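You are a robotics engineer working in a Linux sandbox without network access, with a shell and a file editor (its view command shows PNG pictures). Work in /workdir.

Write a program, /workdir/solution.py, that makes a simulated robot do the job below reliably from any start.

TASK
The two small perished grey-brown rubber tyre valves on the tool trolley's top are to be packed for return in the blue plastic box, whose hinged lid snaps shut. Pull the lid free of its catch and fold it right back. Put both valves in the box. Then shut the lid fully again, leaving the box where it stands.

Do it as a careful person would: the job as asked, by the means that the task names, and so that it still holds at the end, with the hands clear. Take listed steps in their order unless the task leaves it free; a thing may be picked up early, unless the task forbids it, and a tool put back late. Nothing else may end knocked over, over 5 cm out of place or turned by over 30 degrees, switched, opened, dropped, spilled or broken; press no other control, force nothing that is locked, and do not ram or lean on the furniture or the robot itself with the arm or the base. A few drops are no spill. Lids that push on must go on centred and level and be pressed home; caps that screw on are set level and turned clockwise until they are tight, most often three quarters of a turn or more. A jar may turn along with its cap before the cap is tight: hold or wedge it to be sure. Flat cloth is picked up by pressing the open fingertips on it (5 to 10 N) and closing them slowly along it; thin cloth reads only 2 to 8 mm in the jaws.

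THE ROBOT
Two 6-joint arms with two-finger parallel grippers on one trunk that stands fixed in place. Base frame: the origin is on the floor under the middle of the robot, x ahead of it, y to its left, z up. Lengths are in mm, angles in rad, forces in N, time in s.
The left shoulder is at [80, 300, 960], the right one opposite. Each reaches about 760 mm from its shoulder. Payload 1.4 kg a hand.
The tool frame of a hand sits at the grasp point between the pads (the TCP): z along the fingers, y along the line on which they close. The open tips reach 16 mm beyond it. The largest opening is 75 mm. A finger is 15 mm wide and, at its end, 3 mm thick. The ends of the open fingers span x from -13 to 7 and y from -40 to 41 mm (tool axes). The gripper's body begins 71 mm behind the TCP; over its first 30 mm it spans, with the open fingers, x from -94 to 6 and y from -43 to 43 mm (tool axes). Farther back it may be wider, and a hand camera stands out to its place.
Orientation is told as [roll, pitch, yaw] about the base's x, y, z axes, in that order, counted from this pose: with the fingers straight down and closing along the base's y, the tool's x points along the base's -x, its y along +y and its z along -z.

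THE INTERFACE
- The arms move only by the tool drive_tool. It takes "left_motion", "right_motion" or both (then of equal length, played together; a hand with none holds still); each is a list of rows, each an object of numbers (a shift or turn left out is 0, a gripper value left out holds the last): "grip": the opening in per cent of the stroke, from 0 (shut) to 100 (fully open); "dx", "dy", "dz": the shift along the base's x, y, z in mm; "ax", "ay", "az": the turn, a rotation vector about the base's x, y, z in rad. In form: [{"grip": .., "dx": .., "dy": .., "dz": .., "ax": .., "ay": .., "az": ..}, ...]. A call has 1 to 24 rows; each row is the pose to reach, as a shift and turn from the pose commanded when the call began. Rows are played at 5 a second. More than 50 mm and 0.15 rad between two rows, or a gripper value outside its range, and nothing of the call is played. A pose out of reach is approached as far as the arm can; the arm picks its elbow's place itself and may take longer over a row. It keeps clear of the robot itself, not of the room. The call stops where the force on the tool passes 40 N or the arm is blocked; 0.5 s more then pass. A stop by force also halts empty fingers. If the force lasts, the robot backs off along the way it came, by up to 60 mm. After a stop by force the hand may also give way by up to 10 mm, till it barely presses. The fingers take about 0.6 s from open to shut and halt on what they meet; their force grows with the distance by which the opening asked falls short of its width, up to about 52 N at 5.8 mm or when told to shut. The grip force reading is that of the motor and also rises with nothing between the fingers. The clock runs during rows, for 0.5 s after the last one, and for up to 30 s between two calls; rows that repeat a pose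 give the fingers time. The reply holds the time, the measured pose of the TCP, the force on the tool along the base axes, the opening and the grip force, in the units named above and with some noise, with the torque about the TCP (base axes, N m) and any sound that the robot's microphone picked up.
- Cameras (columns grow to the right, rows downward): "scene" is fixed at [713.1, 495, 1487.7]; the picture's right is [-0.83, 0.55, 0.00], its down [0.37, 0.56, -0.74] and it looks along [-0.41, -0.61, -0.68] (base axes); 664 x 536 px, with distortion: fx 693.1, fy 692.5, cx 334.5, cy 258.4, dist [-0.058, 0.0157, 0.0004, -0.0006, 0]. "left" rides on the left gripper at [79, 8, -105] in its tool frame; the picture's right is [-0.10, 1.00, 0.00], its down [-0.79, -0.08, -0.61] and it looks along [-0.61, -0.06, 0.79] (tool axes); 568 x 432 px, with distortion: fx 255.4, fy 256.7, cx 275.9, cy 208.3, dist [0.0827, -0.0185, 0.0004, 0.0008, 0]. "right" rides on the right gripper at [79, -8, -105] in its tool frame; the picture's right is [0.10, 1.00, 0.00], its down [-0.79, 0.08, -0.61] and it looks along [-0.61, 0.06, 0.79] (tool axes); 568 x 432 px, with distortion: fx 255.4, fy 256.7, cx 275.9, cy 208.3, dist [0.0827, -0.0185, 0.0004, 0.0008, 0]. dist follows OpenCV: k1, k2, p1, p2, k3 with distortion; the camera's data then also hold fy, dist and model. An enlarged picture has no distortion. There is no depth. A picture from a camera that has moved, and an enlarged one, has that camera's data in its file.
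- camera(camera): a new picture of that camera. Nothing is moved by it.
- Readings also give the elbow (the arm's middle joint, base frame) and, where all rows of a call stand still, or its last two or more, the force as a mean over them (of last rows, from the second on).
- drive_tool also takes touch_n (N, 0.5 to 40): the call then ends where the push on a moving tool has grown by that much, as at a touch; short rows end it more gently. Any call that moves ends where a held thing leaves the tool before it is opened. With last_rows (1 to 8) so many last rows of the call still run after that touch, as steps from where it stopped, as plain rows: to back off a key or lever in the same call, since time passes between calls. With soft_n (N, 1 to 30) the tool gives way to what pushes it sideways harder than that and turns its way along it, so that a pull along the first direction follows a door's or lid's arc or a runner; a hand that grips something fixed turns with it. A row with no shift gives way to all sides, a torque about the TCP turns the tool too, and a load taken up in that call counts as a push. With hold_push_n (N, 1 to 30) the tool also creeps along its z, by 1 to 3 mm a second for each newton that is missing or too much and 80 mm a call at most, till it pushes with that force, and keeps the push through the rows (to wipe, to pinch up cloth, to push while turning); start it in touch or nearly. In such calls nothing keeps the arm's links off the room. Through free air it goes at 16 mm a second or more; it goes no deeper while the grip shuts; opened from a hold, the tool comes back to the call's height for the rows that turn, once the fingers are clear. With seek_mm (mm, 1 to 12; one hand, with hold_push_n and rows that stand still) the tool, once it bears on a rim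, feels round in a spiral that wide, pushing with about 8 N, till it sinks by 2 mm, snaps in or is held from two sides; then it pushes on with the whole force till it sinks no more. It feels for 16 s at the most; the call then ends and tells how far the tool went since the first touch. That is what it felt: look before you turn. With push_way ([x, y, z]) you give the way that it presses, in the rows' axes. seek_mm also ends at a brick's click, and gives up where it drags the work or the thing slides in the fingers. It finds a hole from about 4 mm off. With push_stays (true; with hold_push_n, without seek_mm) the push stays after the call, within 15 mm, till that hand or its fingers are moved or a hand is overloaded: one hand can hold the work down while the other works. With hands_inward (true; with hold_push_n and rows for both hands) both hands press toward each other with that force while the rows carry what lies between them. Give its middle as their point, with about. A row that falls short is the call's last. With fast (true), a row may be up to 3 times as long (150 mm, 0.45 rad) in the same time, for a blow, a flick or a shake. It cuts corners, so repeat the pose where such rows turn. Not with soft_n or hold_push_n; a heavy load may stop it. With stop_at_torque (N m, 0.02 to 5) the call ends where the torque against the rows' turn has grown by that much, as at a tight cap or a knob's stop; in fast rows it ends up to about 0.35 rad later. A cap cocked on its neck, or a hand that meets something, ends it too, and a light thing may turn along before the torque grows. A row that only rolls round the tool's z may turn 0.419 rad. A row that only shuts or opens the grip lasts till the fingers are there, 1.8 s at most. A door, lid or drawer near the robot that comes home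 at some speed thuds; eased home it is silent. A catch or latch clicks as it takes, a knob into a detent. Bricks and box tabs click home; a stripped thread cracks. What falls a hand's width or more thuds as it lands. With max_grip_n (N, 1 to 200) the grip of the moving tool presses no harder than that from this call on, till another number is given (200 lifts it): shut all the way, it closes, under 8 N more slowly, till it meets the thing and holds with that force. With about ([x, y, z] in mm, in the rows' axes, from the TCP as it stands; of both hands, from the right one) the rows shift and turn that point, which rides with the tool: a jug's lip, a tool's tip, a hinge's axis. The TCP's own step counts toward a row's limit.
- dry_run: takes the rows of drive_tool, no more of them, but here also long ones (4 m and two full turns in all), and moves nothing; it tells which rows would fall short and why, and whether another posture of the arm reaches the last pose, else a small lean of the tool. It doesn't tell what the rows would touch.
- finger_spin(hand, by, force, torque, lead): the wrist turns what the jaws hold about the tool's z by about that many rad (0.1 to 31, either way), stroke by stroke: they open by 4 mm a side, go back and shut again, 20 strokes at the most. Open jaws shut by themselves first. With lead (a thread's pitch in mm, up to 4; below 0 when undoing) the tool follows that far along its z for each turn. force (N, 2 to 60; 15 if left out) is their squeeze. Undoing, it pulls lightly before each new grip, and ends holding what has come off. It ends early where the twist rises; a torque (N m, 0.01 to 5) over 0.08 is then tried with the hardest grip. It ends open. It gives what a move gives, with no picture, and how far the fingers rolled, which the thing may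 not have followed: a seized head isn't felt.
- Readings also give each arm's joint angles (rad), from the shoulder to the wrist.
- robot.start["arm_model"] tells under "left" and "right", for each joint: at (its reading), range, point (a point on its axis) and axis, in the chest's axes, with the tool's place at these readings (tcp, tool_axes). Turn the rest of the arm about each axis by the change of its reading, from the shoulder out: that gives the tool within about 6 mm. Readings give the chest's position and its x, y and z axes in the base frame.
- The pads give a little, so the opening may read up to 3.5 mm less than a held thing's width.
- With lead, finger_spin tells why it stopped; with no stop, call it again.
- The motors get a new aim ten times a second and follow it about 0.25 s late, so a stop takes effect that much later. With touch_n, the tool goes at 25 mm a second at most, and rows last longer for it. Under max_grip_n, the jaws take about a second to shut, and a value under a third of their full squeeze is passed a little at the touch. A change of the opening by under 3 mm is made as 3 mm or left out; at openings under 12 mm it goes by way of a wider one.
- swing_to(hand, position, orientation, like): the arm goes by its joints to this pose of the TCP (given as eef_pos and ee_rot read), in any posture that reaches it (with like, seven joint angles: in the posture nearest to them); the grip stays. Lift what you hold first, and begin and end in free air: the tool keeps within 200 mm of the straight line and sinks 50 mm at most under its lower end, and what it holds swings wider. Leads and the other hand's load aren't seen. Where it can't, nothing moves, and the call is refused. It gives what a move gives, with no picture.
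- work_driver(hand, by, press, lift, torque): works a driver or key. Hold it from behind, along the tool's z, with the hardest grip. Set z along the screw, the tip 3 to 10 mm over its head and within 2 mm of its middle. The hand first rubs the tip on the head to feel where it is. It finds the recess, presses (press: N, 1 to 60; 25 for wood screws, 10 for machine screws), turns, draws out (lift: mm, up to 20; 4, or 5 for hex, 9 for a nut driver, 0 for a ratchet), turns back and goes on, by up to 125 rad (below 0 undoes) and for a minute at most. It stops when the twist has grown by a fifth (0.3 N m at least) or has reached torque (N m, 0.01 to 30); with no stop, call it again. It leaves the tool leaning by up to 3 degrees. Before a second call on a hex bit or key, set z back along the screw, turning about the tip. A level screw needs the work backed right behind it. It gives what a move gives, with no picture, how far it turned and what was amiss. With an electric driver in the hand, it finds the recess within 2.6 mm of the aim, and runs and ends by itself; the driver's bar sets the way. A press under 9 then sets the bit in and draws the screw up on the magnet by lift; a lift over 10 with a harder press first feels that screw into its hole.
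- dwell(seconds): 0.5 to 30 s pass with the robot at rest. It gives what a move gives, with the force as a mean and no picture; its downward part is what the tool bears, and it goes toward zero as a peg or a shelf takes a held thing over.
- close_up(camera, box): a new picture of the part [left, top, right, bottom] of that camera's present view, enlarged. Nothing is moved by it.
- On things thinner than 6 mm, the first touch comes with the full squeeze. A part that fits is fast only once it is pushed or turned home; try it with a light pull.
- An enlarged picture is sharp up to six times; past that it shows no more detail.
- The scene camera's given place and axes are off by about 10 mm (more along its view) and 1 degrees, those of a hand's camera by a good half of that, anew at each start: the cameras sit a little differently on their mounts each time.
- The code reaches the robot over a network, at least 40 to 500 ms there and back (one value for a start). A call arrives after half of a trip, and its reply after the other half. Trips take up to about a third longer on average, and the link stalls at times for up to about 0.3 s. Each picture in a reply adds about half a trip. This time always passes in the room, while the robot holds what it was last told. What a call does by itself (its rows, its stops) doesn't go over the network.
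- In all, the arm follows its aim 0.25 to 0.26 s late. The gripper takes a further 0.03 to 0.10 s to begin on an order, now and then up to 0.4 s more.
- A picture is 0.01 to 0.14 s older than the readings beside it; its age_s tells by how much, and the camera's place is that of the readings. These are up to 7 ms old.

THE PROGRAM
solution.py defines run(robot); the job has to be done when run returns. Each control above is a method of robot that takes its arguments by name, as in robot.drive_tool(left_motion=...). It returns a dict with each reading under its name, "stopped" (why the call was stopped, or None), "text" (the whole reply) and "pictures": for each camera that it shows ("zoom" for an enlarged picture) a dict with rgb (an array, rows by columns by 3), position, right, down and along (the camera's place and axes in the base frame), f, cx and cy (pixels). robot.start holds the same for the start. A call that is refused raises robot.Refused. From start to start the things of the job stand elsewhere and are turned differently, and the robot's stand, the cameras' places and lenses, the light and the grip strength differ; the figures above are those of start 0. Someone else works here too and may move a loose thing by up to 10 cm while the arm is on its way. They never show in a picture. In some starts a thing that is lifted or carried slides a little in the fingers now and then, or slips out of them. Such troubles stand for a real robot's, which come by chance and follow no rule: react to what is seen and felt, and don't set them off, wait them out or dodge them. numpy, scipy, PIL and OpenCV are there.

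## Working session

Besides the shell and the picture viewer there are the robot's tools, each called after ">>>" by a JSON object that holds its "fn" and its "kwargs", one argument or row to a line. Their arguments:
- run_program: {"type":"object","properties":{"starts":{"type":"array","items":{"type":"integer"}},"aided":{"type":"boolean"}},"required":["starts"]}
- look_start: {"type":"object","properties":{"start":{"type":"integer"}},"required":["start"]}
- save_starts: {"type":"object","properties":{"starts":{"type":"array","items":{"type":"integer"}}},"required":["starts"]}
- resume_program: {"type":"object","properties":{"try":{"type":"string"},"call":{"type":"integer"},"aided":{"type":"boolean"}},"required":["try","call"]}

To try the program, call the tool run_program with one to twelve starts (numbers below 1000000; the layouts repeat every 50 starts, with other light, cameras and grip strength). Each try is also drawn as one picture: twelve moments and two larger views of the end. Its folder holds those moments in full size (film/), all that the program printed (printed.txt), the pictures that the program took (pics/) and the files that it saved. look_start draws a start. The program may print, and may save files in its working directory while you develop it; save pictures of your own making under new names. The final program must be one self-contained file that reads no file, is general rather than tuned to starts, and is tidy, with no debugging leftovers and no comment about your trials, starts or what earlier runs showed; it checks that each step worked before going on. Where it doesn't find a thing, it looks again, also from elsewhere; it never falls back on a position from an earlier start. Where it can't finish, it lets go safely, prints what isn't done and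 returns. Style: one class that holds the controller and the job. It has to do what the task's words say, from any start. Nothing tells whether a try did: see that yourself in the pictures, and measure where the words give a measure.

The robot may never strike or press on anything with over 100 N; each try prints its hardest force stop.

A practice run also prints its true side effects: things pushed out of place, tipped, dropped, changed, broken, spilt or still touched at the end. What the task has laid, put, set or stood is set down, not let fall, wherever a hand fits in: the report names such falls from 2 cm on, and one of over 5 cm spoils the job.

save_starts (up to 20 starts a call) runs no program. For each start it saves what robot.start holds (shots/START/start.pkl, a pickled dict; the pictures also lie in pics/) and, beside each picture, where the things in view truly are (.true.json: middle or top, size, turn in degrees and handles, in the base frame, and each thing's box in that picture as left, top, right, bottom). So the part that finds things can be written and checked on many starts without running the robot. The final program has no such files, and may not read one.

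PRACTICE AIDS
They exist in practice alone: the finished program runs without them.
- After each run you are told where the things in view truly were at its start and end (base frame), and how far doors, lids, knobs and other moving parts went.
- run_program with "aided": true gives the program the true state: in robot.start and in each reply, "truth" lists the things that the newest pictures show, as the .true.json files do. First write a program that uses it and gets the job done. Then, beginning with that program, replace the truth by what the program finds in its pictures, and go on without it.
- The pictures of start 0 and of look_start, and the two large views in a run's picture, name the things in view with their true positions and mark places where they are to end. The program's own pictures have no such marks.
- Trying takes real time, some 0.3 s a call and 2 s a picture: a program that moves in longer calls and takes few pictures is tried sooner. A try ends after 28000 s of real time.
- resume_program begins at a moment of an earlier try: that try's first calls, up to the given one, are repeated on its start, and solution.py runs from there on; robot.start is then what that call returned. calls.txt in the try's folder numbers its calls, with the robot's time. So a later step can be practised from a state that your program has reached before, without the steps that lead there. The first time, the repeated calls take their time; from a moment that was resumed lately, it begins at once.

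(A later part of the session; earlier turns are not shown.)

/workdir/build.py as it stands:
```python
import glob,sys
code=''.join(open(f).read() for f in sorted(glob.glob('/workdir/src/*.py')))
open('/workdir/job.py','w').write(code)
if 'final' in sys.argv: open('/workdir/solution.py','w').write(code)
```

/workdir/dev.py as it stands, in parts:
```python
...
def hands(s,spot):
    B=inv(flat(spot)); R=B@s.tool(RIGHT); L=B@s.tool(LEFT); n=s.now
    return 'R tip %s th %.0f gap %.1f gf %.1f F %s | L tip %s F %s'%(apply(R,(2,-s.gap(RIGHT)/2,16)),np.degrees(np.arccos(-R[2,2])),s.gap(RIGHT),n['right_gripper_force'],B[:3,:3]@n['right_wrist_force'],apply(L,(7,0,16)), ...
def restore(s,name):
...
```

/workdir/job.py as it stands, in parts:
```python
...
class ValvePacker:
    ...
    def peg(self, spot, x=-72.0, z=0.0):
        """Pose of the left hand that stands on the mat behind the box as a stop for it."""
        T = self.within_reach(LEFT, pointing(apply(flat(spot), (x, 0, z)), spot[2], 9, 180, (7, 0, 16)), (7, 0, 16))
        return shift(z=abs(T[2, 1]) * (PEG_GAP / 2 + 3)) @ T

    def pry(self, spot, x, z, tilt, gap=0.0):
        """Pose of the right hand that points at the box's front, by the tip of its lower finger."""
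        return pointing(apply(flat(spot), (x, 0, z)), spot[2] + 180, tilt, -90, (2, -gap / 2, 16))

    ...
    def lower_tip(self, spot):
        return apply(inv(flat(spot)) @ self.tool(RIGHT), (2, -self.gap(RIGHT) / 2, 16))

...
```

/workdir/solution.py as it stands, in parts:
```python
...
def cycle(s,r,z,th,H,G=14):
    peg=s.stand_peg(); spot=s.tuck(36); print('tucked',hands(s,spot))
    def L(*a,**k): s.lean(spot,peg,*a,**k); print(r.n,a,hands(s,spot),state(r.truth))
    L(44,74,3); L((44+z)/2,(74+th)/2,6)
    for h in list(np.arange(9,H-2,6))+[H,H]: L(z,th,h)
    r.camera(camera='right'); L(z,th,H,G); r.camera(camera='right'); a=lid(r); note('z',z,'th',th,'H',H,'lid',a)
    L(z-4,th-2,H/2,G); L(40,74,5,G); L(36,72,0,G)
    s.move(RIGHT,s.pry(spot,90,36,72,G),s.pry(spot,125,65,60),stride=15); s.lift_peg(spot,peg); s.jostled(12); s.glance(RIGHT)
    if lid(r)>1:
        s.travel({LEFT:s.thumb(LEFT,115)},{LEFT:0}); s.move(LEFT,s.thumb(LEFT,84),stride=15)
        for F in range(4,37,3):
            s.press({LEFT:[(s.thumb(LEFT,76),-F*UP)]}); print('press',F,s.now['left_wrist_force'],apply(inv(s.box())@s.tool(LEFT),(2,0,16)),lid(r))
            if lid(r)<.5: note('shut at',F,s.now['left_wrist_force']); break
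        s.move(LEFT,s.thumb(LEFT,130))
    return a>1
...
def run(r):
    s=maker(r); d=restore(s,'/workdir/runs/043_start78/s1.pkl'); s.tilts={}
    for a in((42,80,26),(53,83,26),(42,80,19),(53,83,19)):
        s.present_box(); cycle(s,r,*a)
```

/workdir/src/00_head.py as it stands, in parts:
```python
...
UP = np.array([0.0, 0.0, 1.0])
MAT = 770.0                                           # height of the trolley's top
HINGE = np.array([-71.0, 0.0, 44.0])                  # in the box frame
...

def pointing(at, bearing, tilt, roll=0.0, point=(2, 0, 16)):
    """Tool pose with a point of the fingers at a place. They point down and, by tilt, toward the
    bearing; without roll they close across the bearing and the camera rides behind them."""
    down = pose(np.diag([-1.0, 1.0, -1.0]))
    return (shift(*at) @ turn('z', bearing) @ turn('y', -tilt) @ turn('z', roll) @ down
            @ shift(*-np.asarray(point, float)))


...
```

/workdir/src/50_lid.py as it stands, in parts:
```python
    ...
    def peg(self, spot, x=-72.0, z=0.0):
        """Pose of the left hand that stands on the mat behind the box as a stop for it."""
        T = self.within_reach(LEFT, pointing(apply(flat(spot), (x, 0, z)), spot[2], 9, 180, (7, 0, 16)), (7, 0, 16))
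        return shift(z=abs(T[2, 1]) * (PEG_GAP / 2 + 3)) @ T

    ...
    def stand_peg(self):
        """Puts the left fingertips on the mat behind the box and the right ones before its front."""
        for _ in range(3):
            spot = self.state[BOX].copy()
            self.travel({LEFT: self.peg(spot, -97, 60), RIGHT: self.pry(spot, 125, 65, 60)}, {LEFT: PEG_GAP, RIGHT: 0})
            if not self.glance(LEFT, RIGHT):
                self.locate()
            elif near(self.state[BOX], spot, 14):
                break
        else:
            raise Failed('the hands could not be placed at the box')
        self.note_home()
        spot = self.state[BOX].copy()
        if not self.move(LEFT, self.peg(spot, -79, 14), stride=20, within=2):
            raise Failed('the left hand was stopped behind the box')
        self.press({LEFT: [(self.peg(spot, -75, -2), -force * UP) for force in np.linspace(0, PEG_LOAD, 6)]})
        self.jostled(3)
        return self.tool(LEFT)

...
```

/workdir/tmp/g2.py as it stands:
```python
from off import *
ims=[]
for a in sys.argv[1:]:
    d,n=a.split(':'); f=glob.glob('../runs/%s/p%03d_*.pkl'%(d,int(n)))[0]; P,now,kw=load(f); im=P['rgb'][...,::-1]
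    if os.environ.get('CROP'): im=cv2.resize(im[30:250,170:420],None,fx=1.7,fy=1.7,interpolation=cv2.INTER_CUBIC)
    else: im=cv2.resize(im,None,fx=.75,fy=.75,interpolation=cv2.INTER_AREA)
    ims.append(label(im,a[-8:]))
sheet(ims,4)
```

```bash
cd /workdir/tmp; head -44 ../runs/044_start78/log.txt | cut -c1-190 | sed 's/gf [0-9.]* //'; N=$(ls ../runs/044_start78/p*_r.pkl | sed 's/.*p0*\([0-9]*\)_r.pkl/\1/' | tr '\n' ' '); echo $N
```

```text
tucked R tip [65.  -1.4 36.7] th 71 gap 0.0 F [ 0.9 -0.2 -2.8] | L tip [-74.9  -0.5  -4.8] F [-0.6  2.  23.9]
14 (44, 74, 3) R tip [61.1  2.2 45.7] th 74 gap 0.0 F [0.8 0.3 1.9] | L tip [-74.1  -0.5  -4.8] F [-1.4  1.6 24.1] BOX [ 512.  135. -102.] tilt [2] LID [0.0]
15 (43.0, 77.0, 6) R tip [54.6 -2.  41.6] th 77 gap 0.0 F [ 2.  -1.1  0.8] | L tip [-73.6  -0.7  -4.7] F [-2.6  2.5 24.3] BOX [ 511.  142. -102.] tilt [0] LID [0.0]
16 (42, 80, np.int64(9)) R tip [51.4  0.5 43.5] th 80 gap 0.0 F [ 9.8 -3.8  3.6] | L tip [-73.5  -0.6  -4.4] F [-2.7  2.8 22.8] BOX [ 513.  143. -101.] tilt [1] LID [-0.0]
17 (42, 80, np.int64(15)) R tip [49.3  1.1 43.9] th 80 gap 0.0 F [15.6 -3.7  3.1] | L tip [-72.2  -1.2  -4.3] F [-5.1  1.1 21.9] BOX [ 514.  143. -101.] tilt [1] LID [-0.0]
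18 (42, 80, np.int64(21)) R tip [46.5  1.6 45.8] th 81 gap 0.0 F [21.  -2.1  3.5] | L tip [-72.3  -1.5  -4.8] F [-8.  -1.9 24.2] BOX [ 515.  145. -100.] tilt [2] LID [-0.0]
19 (42, 80, 26) R tip [43.7  1.1 46. ] th 81 gap 0.0 F [26.2 -2.2  4.5] | L tip [-71.5  -1.4  -3.7] F [-11.7   4.5  21.9] BOX [ 515.  146. -100.] tilt [2] LID [-0.0]
20 (42, 80, 26) R tip [40.1  0.8 45.7] th 80 gap 0.0 F [25.3 -2.6  3.6] | L tip [-75.2  -1.9  -3.6] F [-12.4  -1.4  22.3] BOX [ 516.  150. -100.] tilt [1] LID [-0.0]
22 (42, 80, 26, 14) R tip [39.4  2.  39.2] th 80 gap 13.8 F [25.5  0.  -1.6] | L tip [-77.7  -2.3  -4. ] F [-13.2   2.9  22.3] BOX [516. 152. -99.] tilt [4] LID [-0.0]
z 42 th 80 H 26 lid -0.0
24 (38, 78, 13.0, 14) R tip [43.   2.  30.5] th 78 gap 13.8 F [14.7 -0.5 -1.2] | L tip [-81.1  -1.8  -5.1] F [-7.1 -2.3 23.7] BOX [516. 152. -99.] tilt [1] LID [0.0]
25 (40, 74, 5, 14) R tip [46.4  0.1 29.7] th 73 gap 13.8 F [ 4.8  1.3 -2.9] | L tip [-82.6  -0.8  -4. ] F [-3.3 -0.6 24. ] BOX [ 516.  152. -100.] tilt [1] LID [0.0]
26 (36, 72, 0, 14) R tip [49.  -2.8 26.6] th 71 gap 14.1 F [-0.7  2.8 -3.3] | L tip [-83.5  -2.   -4.9] F [-2.2  2.2 23.9] BOX [ 515.  152. -100.] tilt [0] LID [-0.0]
tucked R tip [63.6 -0.9 41.8] th 71 gap 0.0 F [ 1.4 -1.5 -2.4] | L tip [-76.8  -2.4  -5.4] F [-0.5 -0.8 24.5]
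43 (44, 74, 3) R tip [60.7  0.6 45.2] th 74 gap 0.0 F [1.8 0.2 1.1] | L tip [-76.4  -2.2  -5.1] F [-1.6 -1.  25.1] BOX [515. 157. -99.] tilt [2] LID [0.0]
44 (48.5, 78.5, 6) R tip [53.5 -2.6 46.1] th 78 gap 0.0 F [0.9 0.5 0.4] | L tip [-76.1  -2.2  -4.8] F [-2.3  4.2 24.7] BOX [ 515.  164. -100.] tilt [2] LID [0.0]
45 (53, 83, np.int64(9)) R tip [50.4  0.9 45.3] th 82 gap 0.0 F [ 8.7 -2.6  2.1] | L tip [-75.7  -2.9  -4.7] F [-3.7  3.2 23.9] BOX [517. 166. -98.] tilt [1] LID [-0.0]
46 (53, 83, np.int64(15)) R tip [48.1  1.3 48.4] th 82 gap 0.0 F [14.4 -1.3 -1.4] | L tip [-74.9  -3.2  -4.8] F [-6.1 -0.  23.7] BOX [518. 166. -98.] tilt [2] LID [-0.0]
47 (53, 83, np.int64(21)) R tip [46.   1.4 48.4] th 82 gap 0.0 F [20.5 -1.7  3.6] | L tip [-73.7  -3.5  -4.3] F [-8.3  2.4 23. ] BOX [519. 167. -98.] tilt [2] LID [-0.0]
48 (53, 83, 26) R tip [44.5  2.1 49.1] th 82 gap 0.0 F [26.1 -2.7  3.8] | L tip [-72.2  -3.7  -4.6] F [-10.5   0.2  24. ] BOX [519. 167. -97.] tilt [2] LID [-0.0]
49 (53, 83, 26) R tip [43.1  2.5 49.7] th 82 gap 0.0 F [24.1 -3.5  3.1] | L tip [-73.8  -3.3  -3.9] F [-12.5   2.2  23.2] BOX [520. 168. -97.] tilt [3] LID [-0.0]
51 (53, 83, 26, 14) R tip [42.3  4.1 50.7] th 83 gap 13.8 F [20.4  4.9 -1.5] | L tip [-74.6  -3.2  -4.2] F [-11.6   1.2  23.4] BOX [520. 168. -96.] tilt [9] LID [-0.0]
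z 53 th 83 H 26 lid -0.0
53 (49, 81, 13.0, 14) R tip [46.4  4.1 40.1] th 81 gap 13.8 F [13.6  1.3 -3.2] | L tip [-77.1  -2.9  -4.2] F [-6.5 -0.2 23.8] BOX [520. 168. -97.] tilt [5] LID [-0.0]
54 (40, 74, 5, 14) R tip [52.   2.6 31.4] th 74 gap 13.8 F [ 5.7  0.3 -2.9] | L tip [-78.6  -3.9  -5.3] F [-3.2  0.  23.7] BOX [519. 168. -98.] tilt [1] LID [0.0]
55 (36, 72, 0, 14) R tip [55.   0.9 29.4] th 71 gap 13.8 F [-0.6  2.4 -3.6] | L tip [-79.6  -3.7  -5. ] F [-2.4  2.6 25.1] BOX [519. 168. -98.] tilt [1] LID [0.0]
tucked R tip [62.4 -0.1 42. ] th 71 gap 0.0 F [ 1.9 -0.9 -2.6] | L tip [-76.4  -5.5  -6. ] F [-1.6  1.2 25.3]
75 (44, 74, 3) R tip [60.8 -3.  41. ] th 73 gap 0.0 F [ 1.3 -1.   2. ] | L tip [-75.8  -5.6  -5.6] F [-3.3  2.2 25. ] BOX [517. 175. -99.] tilt [0] LID [0.0]
76 (43.0, 77.0, 6) R tip [53.2 -5.5 41.6] th 77 gap 0.0 F [1.3 0.5 1.4] | L tip [-75.6  -5.5  -6.1] F [-2.3  0.8 25.3] BOX [517. 182. -99.] tilt [0] LID [0.0]
77 (42, 80, np.int64(9)) R tip [49.6  1.8 43.4] th 80 gap 0.0 F [11.5 -4.3  3. ] | L tip [-75.1  -5.6  -6.2] F [-3.1  1.9 25.1] BOX [521. 183. -96.] tilt [1] LID [-0.0]
78 (42, 80, np.int64(15)) R tip [47.   1.3 44.7] th 80 gap 0.0 F [15.5  0.8  2.9] | L tip [-74.2  -5.6  -6.1] F [-5.1 -0.6 24.5] BOX [521. 184. -96.] tilt [1] LID [-0.0]
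79 (42, 80, 19) R tip [43.9  3.5 45.9] th 81 gap 0.0 F [20.4 -2.4  3.5] | L tip [-75.1  -5.4  -5.9] F [-8.9  0.6 24.3] BOX [523. 185. -95.] tilt [1] LID [-0.0]
80 (42, 80, 19) R tip [43.9  3.3 46.6] th 81 gap 0.0 F [14.   6.8 -3.1] | L tip [-74.7  -5.5  -5.5] F [-9.2  1.3 23.5] BOX [523. 185. -95.] tilt [1] LID [-0.0]
82 (42, 80, 19, 14) R tip [45.2  3.5 34.9] th 80 gap 13.8 F [16.1  5.6 -3.8] | L tip [-76.1  -4.9  -4.7] F [-7.7 -0.9 22.4] BOX [523. 186. -95.] tilt [2] LID [0.1]
z 42 th 80 H 19 lid 0.1
84 (38, 78, 9.5, 14) R tip [47.6  4.7 35.7] th 78 gap 13.8 F [ 7.3  4.5 -2.9] | L tip [-77.5  -5.7  -6.1] F [-6.8  0.5 25.2] BOX [523. 186. -95.] tilt [3] LID [0.0]
85 (40, 74, 5, 14) R tip [50.8  4.1 31.2] th 73 gap 13.8 F [ 3.5  4.6 -3. ] | L tip [-78.6  -6.2  -6. ] F [-3.8  1.5 25.7] BOX [522. 186. -95.] tilt [1] LID [0.0]
86 (36, 72, 0, 14) R tip [54.  -0.1 27.5] th 71 gap 14.1 F [ 0.7  1.  -2.9] | L tip [-79.3  -5.4  -6.3] F [-1.2 -1.4 27.1] BOX [520. 186. -96.] tilt [0] LID [0.0]
tucked R tip [62.1 -0.2 43.8] th 71 gap 0.0 F [ 3.4 -2.5 -1.7] | L tip [-76.3  -4.7  -5.1] F [-0.5 -0.9 25.2]
104 (44, 74, 3) R tip [59.7 -1.1 42.5] th 74 gap 0.0 F [-0.1  0.8  0.4] | L tip [-75.9  -5.2  -5.1] F [-2.8  0.1 25.2] BOX [520. 194. -96.] tilt [1] LID [0.0]
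105 (48.5, 78.5, 6) R tip [53.8 -4.8 42.2] th 78 gap 0.0 F [ 3.8 -0.6  1.4] | L tip [-75.2  -4.6  -4.2] F [-3.   1.5 22. ] BOX [519. 200. -98.] tilt [0] LID [0.0]
106 (53, 83, np.int64(9)) R tip [50.5  1.5 45.3] th 82 gap 0.0 F [ 9.7 -2.5  2. ] | L tip [-75.1  -4.5  -4. ] F [-2.6 -0.  21.8] BOX [523. 201. -94.] tilt [1] LID [-0.0]
107 (53, 83, np.int64(15)) R tip [48.4  1.9 49. ] th 82 gap 0.0 F [13.1  0.6 -2.5] | L tip [-73.9  -5.1  -5.3] F [-5.4 -3.4 24.5] BOX [523. 201. -94.] tilt [2] LID [-0.0]
108 (53, 83, 19) R tip [46.3  2.7 47. ] th 82 gap 0.0 F [19.1 -3.3  2.5] | L tip [-73.5  -6.3  -5. ] F [-9.1  3.6 21.9] BOX [524. 202. -94.] tilt [2] LID [-0.0]
3 8 21 23 29 32 38 50 52 58 61 67 71 81 83 89 92 99 110 112 118
```

```bash
cd /workdir/tmp; CROP=1 python g2.py 044_start78:{21,23,50,52,81,83,110,112}
```

```text
(no output)
```

View /workdir/tmp/m.png

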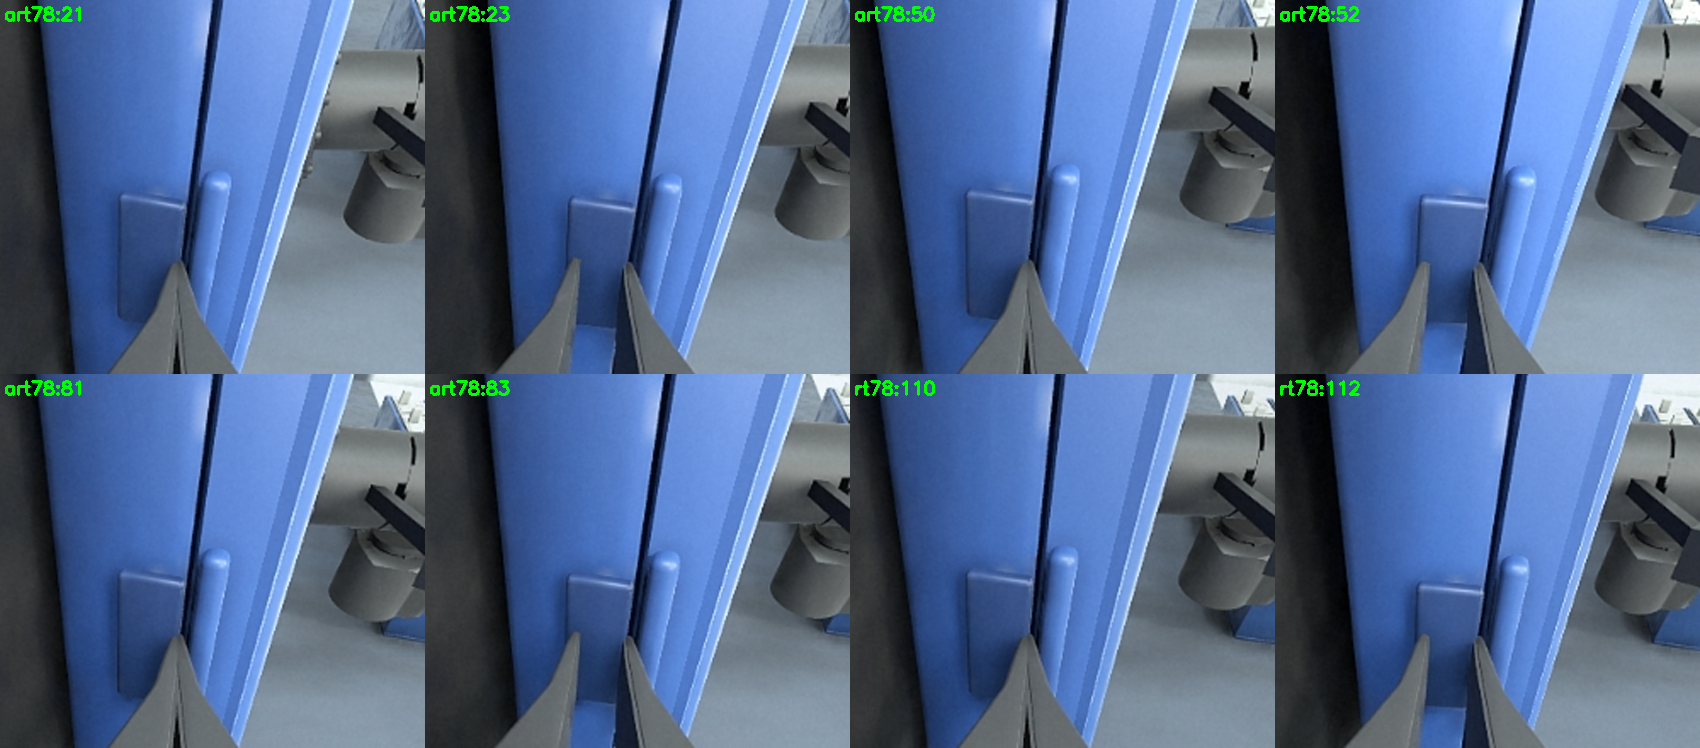

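```bash
cd /workdir; grep -n ", 16)" src/*.py | cut -c1-60 | wc -l; sed -i 's/(2, 0, 16)/TIP/g; s/(7, 0, 16)/(5, 0, 11)/g; s/(2, -gap \/ 2, 16)/TIP - (0, gap \/ 2, 0)/; s/(2, -self.gap(RIGHT) \/ 2, 16)/TIP - (0, self.gap(RIGHT) \/ 2, 0)/' src/*.py; sed -i 's/^MAT = 770.0 /TIP = np.array([0.0, 0.0, 11.0])                      # where the shut fingertips touch, in the tool frame\nMAT = 770.0 /' src/00_head.py; sed -i 's/(2,-s.gap(RIGHT)\/2,16)/(0,-s.gap(RIGHT)\/2,11)/; s/(7,0,16)/(5,0,11)/; s/ gf %.1f F/ F/; s/s.gap(RIGHT),n\[.right_gripper_force.\],/s.gap(RIGHT),/' dev.py; grep -n ", 16)" src/*.py | cut -c1-150; python - <<'E'
t=open('solution.py').read()
t=t.replace("    L(44,74,3); L((44+z)/2,(74+th)/2,6)\n    for h in list(np.arange(9,H-2,6))+[H,H]: L(z,th,h)","""    L(44,74,3); L(48,76,6); L(54,80,8); zz=z
    for h in list(range(8,H-2,6))+[H,H]: L(round(zz),th,h); zz+=.6*(z-s.lower_tip(spot)[2])
    z=round(zz)""")
t=t.replace("((42,80,26),(53,83,26),(42,80,19),(53,83,19))","((70,87,26),(70,87,18))").replace("L(z-4,th-2,H/2,G); L(40,74,5,G)","L(z-8,th-3,H/2,G); L(50,78,6,G); L(40,74,5,G)").replace("(2,0,16)","TIP")
open('solution.py','w').write(t)
E
python build.py
```

```text
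7
```

>>> {"fn": "resume_program", "kwargs": {
  "try": "043_start78",
  "call": 58,
  "aided": true
}}

```text
start 78: the program ran to its end; ended at 227 s after 70 calls; force stops 0; side effects: none; picture: runs/045_start78/film.png
truly, at the start (base frame, mm): lunch box lid middle [525.0, 114.0, 837.0], turned to -0.0 degrees (shut 0.0, open 105.0); perished snap-in valve middle [473.0, -150.0, 779.0], turned -133.0 degrees; perished snap-in valve middle [473.0, -199.0, 779.0], turned -172.0 degrees; leak finder bottle middle [470.0, -295.0, 865.0], turned -110.0 degrees; lunch box middle [525.0, 117.0, 791.0], turned 5.0 degrees; paste brush middle [593.0, -123.0, 778.0], turned -98.0 degrees; sockets drawer middle [438.0, -5.0, 676.0], slid to 0.0 (shut 0.0, open 349.0); spanners drawer middle [438.0, -5.0, 601.0], slid to 0.0 (shut 0.0, open 349.0); long tyre lever middle [690.0, -5.0, 777.0], turned -88.0 degrees
truly, at the end (base frame, mm): lunch box lid middle [518.0, 151.0, 837.0], turned to -0.0 degrees (shut 0.0, open 105.0); perished snap-in valve middle [473.0, -150.0, 779.0], turned -133.0 degrees; perished snap-in valve middle [473.0, -199.0, 779.0], turned -172.0 degrees; lunch box middle [519.0, 154.0, 792.0], turned -8.0 degrees; sockets drawer middle [438.0, -5.0, 676.0], slid to 0.0 (shut 0.0, open 349.0); paste brush middle [593.0, -123.0, 778.0], turned -98.0 degrees; long tyre lever middle [690.0, -5.0, 777.0], turned -88.0 degrees; leak finder bottle middle [470.0, -295.0, 865.0], turned -110.0 degrees; fitting trolley middle [523.0, -5.0, 395.0], turned -90.0 degrees; found parts drawer middle [712.0, 574.0, 1081.0], slid to 0.0 (shut 0.0, open 120.0)
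truly, parts that move: lunch box lid turns from 0 (shut) to 105 (open) degrees: -0 at the start, -0 to -0 on the way, -0 at the end; sockets drawer slides from 0 (shut) to 349 (open) mm: 0 at the start, 0 to 0 on the way, 0 at the end; spanners drawer slides from 0 (shut) to 349 (open) mm: 0 at the start, 0 to 0 on the way, 0 at the end; found parts drawer slides from 0 (shut) to 120 (open) mm: 0 at the start, 0 to 0 on the way, 0 at the end; valves drawer slides from 0 (shut) to 349 (open) mm: 0 at the start, 0 to 0 on the way, 0 at the end
z 84 th 87 H 26 lid 0.0
z 82 th 87 H 18 lid -0.0
```

```bash
cd /workdir/tmp; head -44 ../runs/045_start78/log.txt | cut -c1-190; ls ../runs/045_start78/p*_r.pkl | sed 's/.*p0*\([0-9]*\)_r.pkl/\1/' | tr '\n' ' '
```

```text
tucked R tip [64.1 -1.2 40.5] th 71 gap 0.0 F [ 1.1 -1.2 -1.7] | L tip [-78.6  -5.6  -0.8] F [-0.7  1.8 25.9]
12 (44, 74, 3) R tip [60.3  1.8 47.5] th 74 gap 0.0 F [0.2 1.4 2.1] | L tip [-78.5  -5.6   0.1] F [-1.4  2.3 23.9] BOX [ 513.  140. -102.] tilt [2] LID [0.0]
13 (48, 76, 6) R tip [58.7  1.6 44.4] th 75 gap 0.0 F [ 5.3 -2.1  2.4] | L tip [-78.   -5.7   0.1] F [-1.4  0.3 23.4] BOX [ 514.  142. -101.] tilt [1] LID [-0.0]
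14 (54, 80, 8) R tip [57.7  3.4 45.9] th 79 gap 0.0 F [ 5.4 -0.2  1.1] | L tip [-77.9  -5.8  -0.3] F [-3.2  3.2 26.3] BOX [ 515.  142. -100.] tilt [1] LID [-0.0]
15 (70, 87, 8) R tip [55.8  3.9 63.2] th 86 gap 0.0 F [ 7.3 -1.   2.1] | L tip [-77.9  -5.7  -0.2] F [-2.  -0.1 23.9] BOX [ 515.  140. -100.] tilt [9] LID [-0.0]
16 (74, 87, 14) R tip [54.7  3.5 63.3] th 86 gap 0.0 F [11.4 -0.  -0.4] | L tip [-76.7  -6.2   0.1] F [-4.8  4.3 23.1] BOX [ 515.  140. -100.] tilt [9] LID [-0.0]
17 (78, 87, 20) R tip [53.2  4.2 61.6] th 85 gap 0.0 F [15.6  3.2 -1.2] | L tip [-75.8  -6.6   0. ] F [-7.6 -0.3 24.1] BOX [ 516.  141. -100.] tilt [8] LID [-0.0]
18 (83, 87, 26) R tip [50.1  4.6 70.9] th 86 gap 0.0 F [16.9  5.3 -1.7] | L tip [-74.   -6.3   0.5] F [-11.    2.3  21.5] BOX [516. 140. -99.] tilt [12] LID [-0.0]
19 (83, 87, 26) R tip [49.3  4.8 68.5] th 85 gap 0.0 F [22.1  0.6  2.9] | L tip [-74.9  -5.6   1.3] F [-10.5   0.7  21. ] BOX [517. 141. -99.] tilt [11] LID [-0.0]
21 (84, 87, 26, 14) R tip [49.   4.4 62. ] th 85 gap 13.2 F [19.5  4.2 -1.6] | L tip [-75.3  -6.6   0.7] F [-11.8   3.2  21.7] BOX [517. 142. -99.] tilt [13] LID [0.0]
z 84 th 87 H 26 lid 0.0
23 (76, 84, 13.0, 14) R tip [50.7  6.7 64.5] th 83 gap 13.8 F [ 9.7  2.1 -2.8] | L tip [-78.3  -6.1  -0.3] F [-6.1  1.1 23.9] BOX [517. 142. -99.] tilt [15] LID [0.0]
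24 (50, 78, 6, 14) R tip [57.1  5.6 42.3] th 77 gap 13.8 F [ 8.5  2.2 -2.1] | L tip [-79.6  -5.6  -0. ] F [-4.3  4.3 23.2] BOX [517. 143. -99.] tilt [5] LID [0.0]
25 (40, 74, 5, 14) R tip [59.5  2.7 31.7] th 73 gap 13.8 F [ 5.6  1.5 -2.3] | L tip [-80.3 -11.1  -0.4] F [-2.7  2.3 23.9] BOX [ 515.  144. -100.] tilt [1] LID [0.0]
26 (36, 72, 0, 14) R tip [62.1 -0.1 27.2] th 71 gap 14.1 F [ 0.9 -0.1 -2.8] | L tip [-81.  -17.4  -0.8] F [ 0.1 -4.1 26.6] BOX [515. 144. -99.] tilt [0] LID [-0.0]
tucked R tip [63.1 -2.5 38.3] th 71 gap 0.0 F [ 2.1 -1.5 -2.5] | L tip [-76.   -2.9  -2.7] F [-0.9  1.6 25.9]
54 (44, 74, 3) R tip [61.7 -0.3 42.9] th 74 gap 0.0 F [2.2 0.4 1.5] | L tip [-75.7  -3.1  -1.6] F [-1.5  2.2 24.1] BOX [518. 154. -99.] tilt [1] LID [-0.0]
55 (48, 76, 6) R tip [61.1 -0.8 43.5] th 75 gap 0.0 F [ 4.6 -0.4  1.8] | L tip [-75.3  -3.1  -2.5] F [-1.7  0.6 26.7] BOX [ 518.  154. -100.] tilt [1] LID [-0.0]
56 (54, 80, 8) R tip [60.6 -0.1 44.3] th 79 gap 0.0 F [6.5 1.6 0.8] | L tip [-74.8  -3.3  -1.5] F [-3.3  1.6 23.3] BOX [518. 155. -99.] tilt [1] LID [-0.0]
57 (70, 87, 8) R tip [58.4  1.2 66.4] th 86 gap 0.0 F [ 6.5 -3.7  1.5] | L tip [-74.6  -3.2  -2.5] F [-2.7  0.  25.3] BOX [518. 152. -99.] tilt [11] LID [-0.0]
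58 (72, 87, 14) R tip [55.5  2.  70.1] th 87 gap 0.0 F [10.7  2.   0.3] | L tip [-74.   -3.2  -2.6] F [-6.3  3.  26.2] BOX [519. 152. -98.] tilt [13] LID [-0.0]
59 (72, 87, 18) R tip [55.8  0.8 60.8] th 86 gap 0.0 F [18.1 -1.9  4.5] | L tip [-73.4  -3.3  -1.3] F [-8.4  3.3 23.6] BOX [519. 153. -98.] tilt [9] LID [-0.0]
60 (78, 87, 18) R tip [55.8  1.  62.7] th 86 gap 0.0 F [10.8  5.8 -2.1] | L tip [-72.9  -3.7  -2.1] F [-7.9 -1.1 24.4] BOX [519. 153. -98.] tilt [9] LID [-0.0]
62 (82, 87, 18, 14) R tip [54.8 -0.3 61.8] th 85 gap 14.1 F [11.3  6.1 -4.4] | L tip [-73.2  -3.2  -1. ] F [-7.2  1.4 21.3] BOX [518. 153. -99.] tilt [14] LID [-0.0]
z 82 th 87 H 18 lid -0.0
64 (74, 84, 9.0, 14) R tip [56.6  1.  62.6] th 83 gap 14.1 F [ 7.9  0.2 -2.2] | L tip [-74.9  -2.9  -2.1] F [-3.8 -0.3 24.7] BOX [518. 153. -99.] tilt [15] LID [-0.0]
65 (50, 78, 6, 14) R tip [61.8  1.4 38.7] th 77 gap 13.8 F [10.2 -3.5 -0.2] | L tip [-75.7  -3.3  -1.2] F [-3.4  3.4 22.5] BOX [519. 155. -98.] tilt [4] LID [-0.0]
66 (40, 74, 5, 14) R tip [63.4  1.8 34.7] th 74 gap 13.8 F [ 6.2  0.3 -1.7] | L tip [-76.1  -2.6  -2.3] F [-1.6 -0.8 24.3] BOX [519. 155. -98.] tilt [2] LID [0.0]
67 (36, 72, 0, 14) R tip [65.7 -1.4 26. ] th 71 gap 14.1 F [ 1.3 -0.9 -2.6] | L tip [-78.2 -13.4  -2.4] F [-1.6  2.  22.6] BOX [519. 156. -99.] tilt [0] LID [-0.0]
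3 9 20 22 29 32 38 44 49 61 63 70 
```

```bash
cd /workdir/tmp; sed -i 's/im\[30:250,170:420\],None,fx=1.7,fy=1.7/im[110:250,220:360],None,fx=3,fy=3/' g2.py; CROP=1 python g2.py 045_start78:{20,22,61,63} 043_start57:{87,90} 043_start78:{76,79}
```

```text
(no output)
```

View /workdir/tmp/m.png

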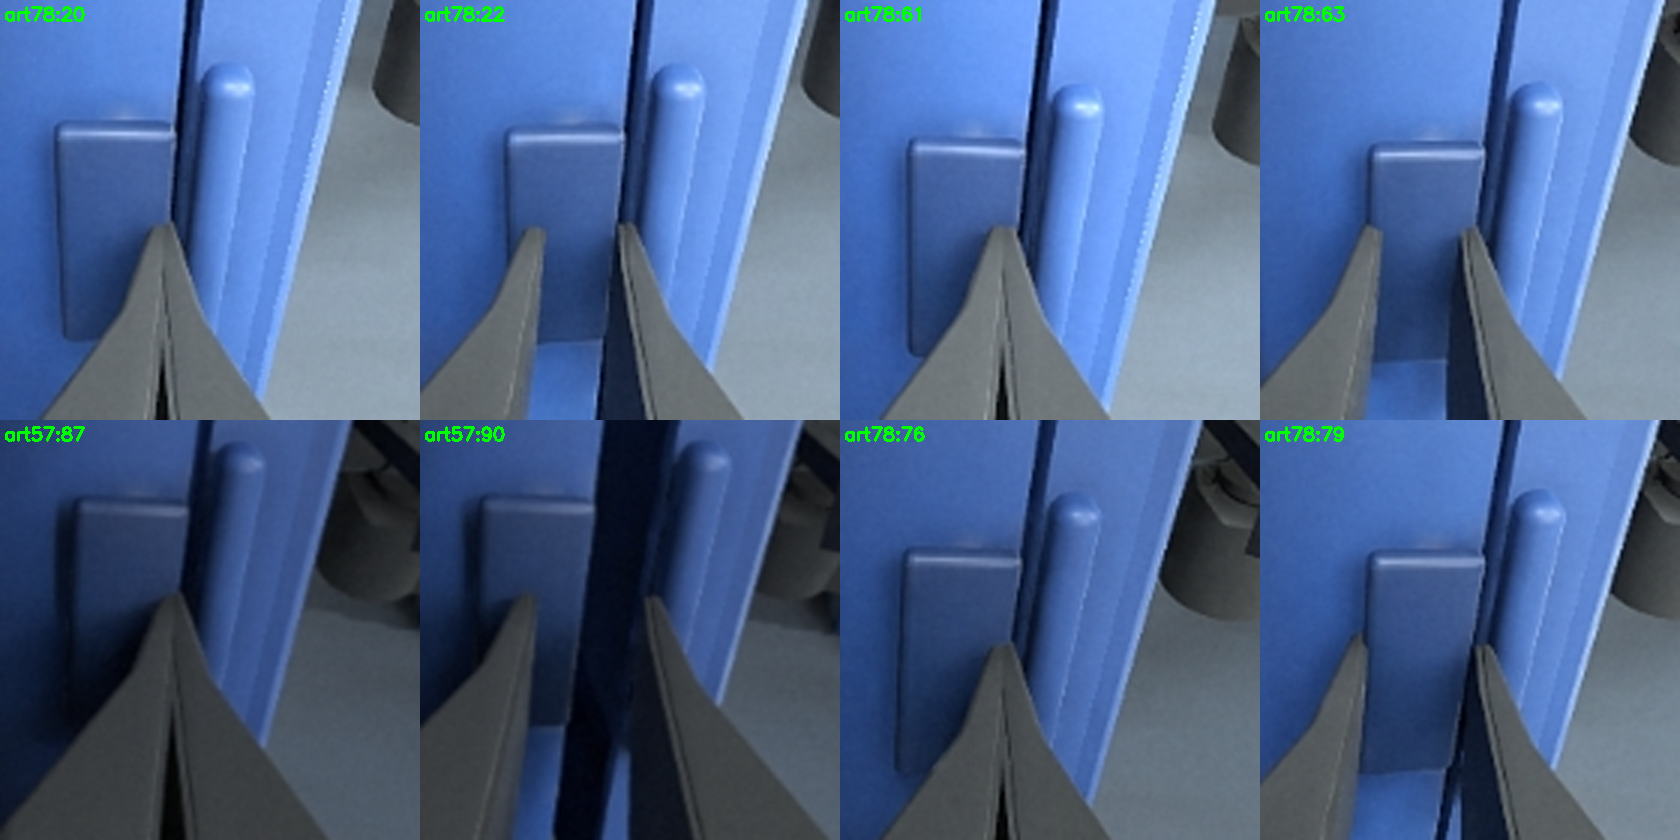

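```bash
cd /workdir; sed -i 's/spot\[2\], 9, 180,/spot[2], 18, 180,/; s/self.peg(spot, -79, 14)/self.peg(spot, -77, 14)/; s/self.peg(spot, -75, -2)/self.peg(spot, -70, -2)/' src/50_lid.py; python - <<'E'
t=open('solution.py').read()
t=t.replace("L(54,80,8); zz=z","L(60,82,7); L(75,88,8); zz=z").replace("((70,87,26),(70,87,18))","((86,93,14),(86,93,22))").replace("L(z-8,th-3,H/2,G); L(50,78,6,G)","L(z-10,th-4,H/2,G); L(62,83,6,G); L(50,78,6,G)").replace("zz+=.6*","zz+=.4*")
open('solution.py','w').write(t)
E
python build.py
```

```text
(no output)
```

>>> {"fn": "resume_program", "kwargs": {
  "try": "043_start78",
  "call": 58,
  "aided": true
}}

```text
start 78: the program ran to its end; ended at 199 s after 59 calls; force stops 0; side effects: none; picture: runs/046_start78/film.png
truly, at the start (base frame, mm): lunch box lid middle [525.0, 114.0, 837.0], turned to -0.0 degrees (shut 0.0, open 105.0); perished snap-in valve middle [473.0, -150.0, 779.0], turned -133.0 degrees; perished snap-in valve middle [473.0, -199.0, 779.0], turned -172.0 degrees; leak finder bottle middle [470.0, -295.0, 865.0], turned -110.0 degrees; lunch box middle [525.0, 117.0, 791.0], turned 5.0 degrees; paste brush middle [593.0, -123.0, 778.0], turned -98.0 degrees; sockets drawer middle [438.0, -5.0, 676.0], slid to 0.0 (shut 0.0, open 349.0); spanners drawer middle [438.0, -5.0, 601.0], slid to 0.0 (shut 0.0, open 349.0); long tyre lever middle [690.0, -5.0, 777.0], turned -88.0 degrees
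truly, at the end (base frame, mm): lunch box lid middle [517.0, 147.0, 837.0], turned to -0.0 degrees (shut 0.0, open 105.0); perished snap-in valve middle [473.0, -150.0, 779.0], turned -133.0 degrees; perished snap-in valve middle [473.0, -199.0, 779.0], turned -172.0 degrees; lunch box middle [518.0, 150.0, 792.0], turned -9.0 degrees; sockets drawer middle [438.0, -5.0, 676.0], slid to 0.0 (shut 0.0, open 349.0); paste brush middle [593.0, -123.0, 778.0], turned -98.0 degrees; long tyre lever middle [690.0, -5.0, 777.0], turned -88.0 degrees; leak finder bottle middle [470.0, -295.0, 865.0], turned -110.0 degrees; fitting trolley middle [523.0, -5.0, 395.0], turned -90.0 degrees; found parts drawer middle [712.0, 574.0, 1081.0], slid to 0.0 (shut 0.0, open 120.0)
truly, parts that move: lunch box lid turns from 0 (shut) to 105 (open) degrees: -0 at the start, -0 to 0.1 on the way, -0 at the end; sockets drawer slides from 0 (shut) to 349 (open) mm: 0 at the start, 0 to 0 on the way, 0 at the end; spanners drawer slides from 0 (shut) to 349 (open) mm: 0 at the start, 0 to 0 on the way, 0 at the end; found parts drawer slides from 0 (shut) to 120 (open) mm: 0 at the start, 0 to 0 on the way, 0 at the end
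z 96 th 93 H 14 lid 0.0
z 97 th 93 H 22 lid 0.1
```

```bash
cd /workdir/tmp; head -50 ../runs/046_start78/log.txt | cut -c1-190; ls ../runs/046_start78/p*_r.pkl | sed 's/.*p0*\([0-9]*\)_r.pkl/\1/' | tr '\n' ' '
```

```text
tucked R tip [64.3 -0.5 37.7] th 71 gap 0.0 F [ 2.2  0.1 -1.3] | L tip [-75.   -9.1  -0.5] F [-2.6  0.5 27.6]
13 (44, 74, 3) R tip [63.9  3.4 44.6] th 74 gap 0.0 F [ 1.7 -0.2  2. ] | L tip [-75.2 -17.8   1.2] F [-1.9 -0.3 24. ] BOX [514. 137. -99.] tilt [1] LID [-0.0]
14 (48, 76, 6) R tip [61.4  3.3 50.2] th 76 gap 0.0 F [ 3.  -0.4  1.9] | L tip [-74.9 -17.7   0.1] F [-2.5 -1.2 26.6] BOX [514. 138. -99.] tilt [4] LID [-0.0]
15 (60, 82, 7) R tip [55.3  2.6 64.1] th 82 gap 0.0 F [2.7 1.7 1.7] | L tip [-74.5 -17.7  -0.1] F [-2.9 -0.6 26.4] BOX [ 515.  141. -100.] tilt [10] LID [-0.0]
16 (75, 88, 8) R tip [54.4  2.  66.3] th 87 gap 0.0 F [ 6.8 -2.7  2.4] | L tip [-74.8 -16.9   0.9] F [-2.5  1.6 24.1] BOX [ 515.  141. -100.] tilt [11] LID [-0.0]
17 (86, 93, 8) R tip [51.6  2.4 77.7] th 92 gap 0.0 F [ 6.1 -1.6  2.5] | L tip [-74.8 -16.7   0.2] F [-3.4 -5.1 26.1] BOX [ 514.  140. -100.] tilt [17] LID [-0.0]
18 (89, 93, 14) R tip [50.2  1.7 77.8] th 92 gap 0.0 F [ 8.6  1.9 -0.7] | L tip [-73.7 -16.9   1.1] F [-6.2  0.7 23.1] BOX [ 514.  140. -100.] tilt [17] LID [-0.0]
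19 (93, 93, 14) R tip [50.   1.7 78. ] th 92 gap 0.0 F [ 8.3  3.7 -2.3] | L tip [-73.6 -17.8   0.5] F [-7.2  2.1 23.3] BOX [ 514.  140. -100.] tilt [17] LID [-0.0]
21 (96, 93, 14, 14) R tip [49.4  1.9 79.2] th 91 gap 13.5 F [ 7.4  5.5 -2.4] | L tip [-74.1 -17.4   0.1] F [-5.1 -2.2 26.1] BOX [515. 141. -99.] tilt [22] LID [0.0]
z 96 th 93 H 14 lid 0.0
23 (86, 89, 7.0, 14) R tip [51.3  2.2 74.1] th 88 gap 13.8 F [ 1.7  4.5 -3. ] | L tip [-75.4 -17.6  -0.4] F [-2.1 -0.8 26.2] BOX [ 514.  141. -100.] tilt [20] LID [0.0]
24 (62, 83, 6, 14) R tip [54.5  1.1 53.4] th 82 gap 14.1 F [ 6.3  1.7 -0.9] | L tip [-75.9 -16.7   0.9] F [-4.   1.8 23.7] BOX [ 515.  142. -100.] tilt [11] LID [0.0]
25 (50, 78, 6, 14) R tip [55.7  1.  51.6] th 78 gap 14.1 F [ 5.   1.4 -0.5] | L tip [-75.9 -18.    0.4] F [-3.4  1.6 23.5] BOX [515. 142. -99.] tilt [10] LID [-0.0]
26 (40, 74, 5, 14) R tip [56.6  1.7 49.2] th 76 gap 14.1 F [ 8.7 -1.5  1.6] | L tip [-77.2 -16.8   0.2] F [-2.6 -3.1 26.3] BOX [516. 142. -99.] tilt [9] LID [-0.0]
27 (36, 72, 0, 14) R tip [60.6  4.3 35.7] th 72 gap 13.8 F [ 5.2 -1.2  0.8] | L tip [-81.1 -15.4  -0.3] F [-2.3 -0.5 25.4] BOX [517. 143. -99.] tilt [3] LID [0.0]
tucked R tip [65.9  0.4 39.7] th 71 gap 0.0 F [ 4.4 -0.4 -3.1] | L tip [-73.   -6.1  -1.9] F [-3.2  1.  27.5]
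41 (44, 74, 3) R tip [63.4  3.3 50.5] th 75 gap 0.0 F [1.2 0.  2.5] | L tip [-73.5  -7.    0. ] F [-3.   1.4 24.8] BOX [519. 149. -98.] tilt [4] LID [-0.0]
42 (48, 76, 6) R tip [60.5  2.4 52.9] th 77 gap 0.0 F [4.7 1.9 2.7] | L tip [-74.6  -4.2  -0. ] F [-2.1 -2.  25.2] BOX [519. 150. -98.] tilt [5] LID [-0.0]
43 (60, 82, 7) R tip [57.   2.8 62.5] th 82 gap 0.0 F [ 5.  -2.   2.8] | L tip [-73.7  -6.8  -0.5] F [-4.6  3.4 22.6] BOX [520. 152. -98.] tilt [10] LID [-0.0]
44 (75, 88, 8) R tip [55.7  2.1 66.8] th 87 gap 0.0 F [ 8.2 -2.7  2.2] | L tip [-74.1  -4.9   0.1] F [-2.6 -3.4 25.1] BOX [519. 152. -98.] tilt [12] LID [-0.0]
45 (86, 93, 8) R tip [54.2  1.5 75.1] th 91 gap 0.0 F [ 5.7 -0.6  2.4] | L tip [-73.8  -6.9  -0.4] F [-4.2  2.9 22.9] BOX [519. 151. -99.] tilt [16] LID [-0.0]
46 (90, 93, 14) R tip [52.3  1.2 76.5] th 92 gap 0.0 F [ 8.5  3.9 -2. ] | L tip [-72.7  -5.8  -0.6] F [-6.5 -2.1 25.5] BOX [519. 152. -99.] tilt [16] LID [-0.0]
47 (94, 93, 22) R tip [49.1  2.3 81.6] th 91 gap 0.0 F [14.9  3.9 -0.9] | L tip [-71.6  -6.7  -0.2] F [-9.5  1.7 22.6] BOX [520. 152. -97.] tilt [18] LID [-0.0]
48 (96, 93, 22) R tip [47.6  0.7 82.2] th 91 gap 0.0 F [15.8  3.1  0.8] | L tip [-72.5  -6.   -0.6] F [-8.9 -3.  25.5] BOX [520. 153. -98.] tilt [19] LID [-0.0]
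50 (97, 93, 22, 14) R tip [46.8  1.9 81.3] th 91 gap 12.6 F [14.   5.6 -0.1] | L tip [-72.7  -6.8  -0. ] F [-10.6   1.8  22.9] BOX [521. 154. -97.] tilt [22] LID [0.1]
z 97 th 93 H 22 lid 0.1
52 (87, 89, 11.0, 14) R tip [48.7  2.  77.7] th 88 gap 13.2 F [ 7.6  3.2 -1.6] | L tip [-75.6  -5.2  -0.2] F [-6.  -6.  24.6] BOX [520. 154. -98.] tilt [21] LID [0.0]
53 (62, 83, 6, 14) R tip [53.1  2.8 57.3] th 82 gap 14.1 F [ 7.   2.3 -2.2] | L tip [-76.4  -6.6  -0.5] F [-5.6  2.3 23.3] BOX [520. 155. -98.] tilt [12] LID [0.0]
54 (50, 78, 6, 14) R tip [54.7  2.  54.8] th 79 gap 14.1 F [ 6.1  2.3 -2. ] | L tip [-76.4  -6.6  -0.5] F [-5.5  1.7 22.8] BOX [520. 155. -98.] tilt [11] LID [0.1]
55 (40, 74, 5, 14) R tip [56.6  3.  50.6] th 75 gap 14.1 F [ 7.5 -0.3 -0.7] | L tip [-77.   -6.7  -0.6] F [-4.7  1.  23.8] BOX [520. 155. -98.] tilt [10] LID [-0.0]
56 (36, 72, 0, 14) R tip [62.7  3.3 36.3] th 72 gap 13.8 F [ 7.9 -3.8  2.6] | L tip [-78.7  -6.7  -1.8] F [-3.5 -0.1 27.7] BOX [520. 154. -97.] tilt [4] LID [0.0]
3 10 20 22 30 33 38 49 51 59 
```

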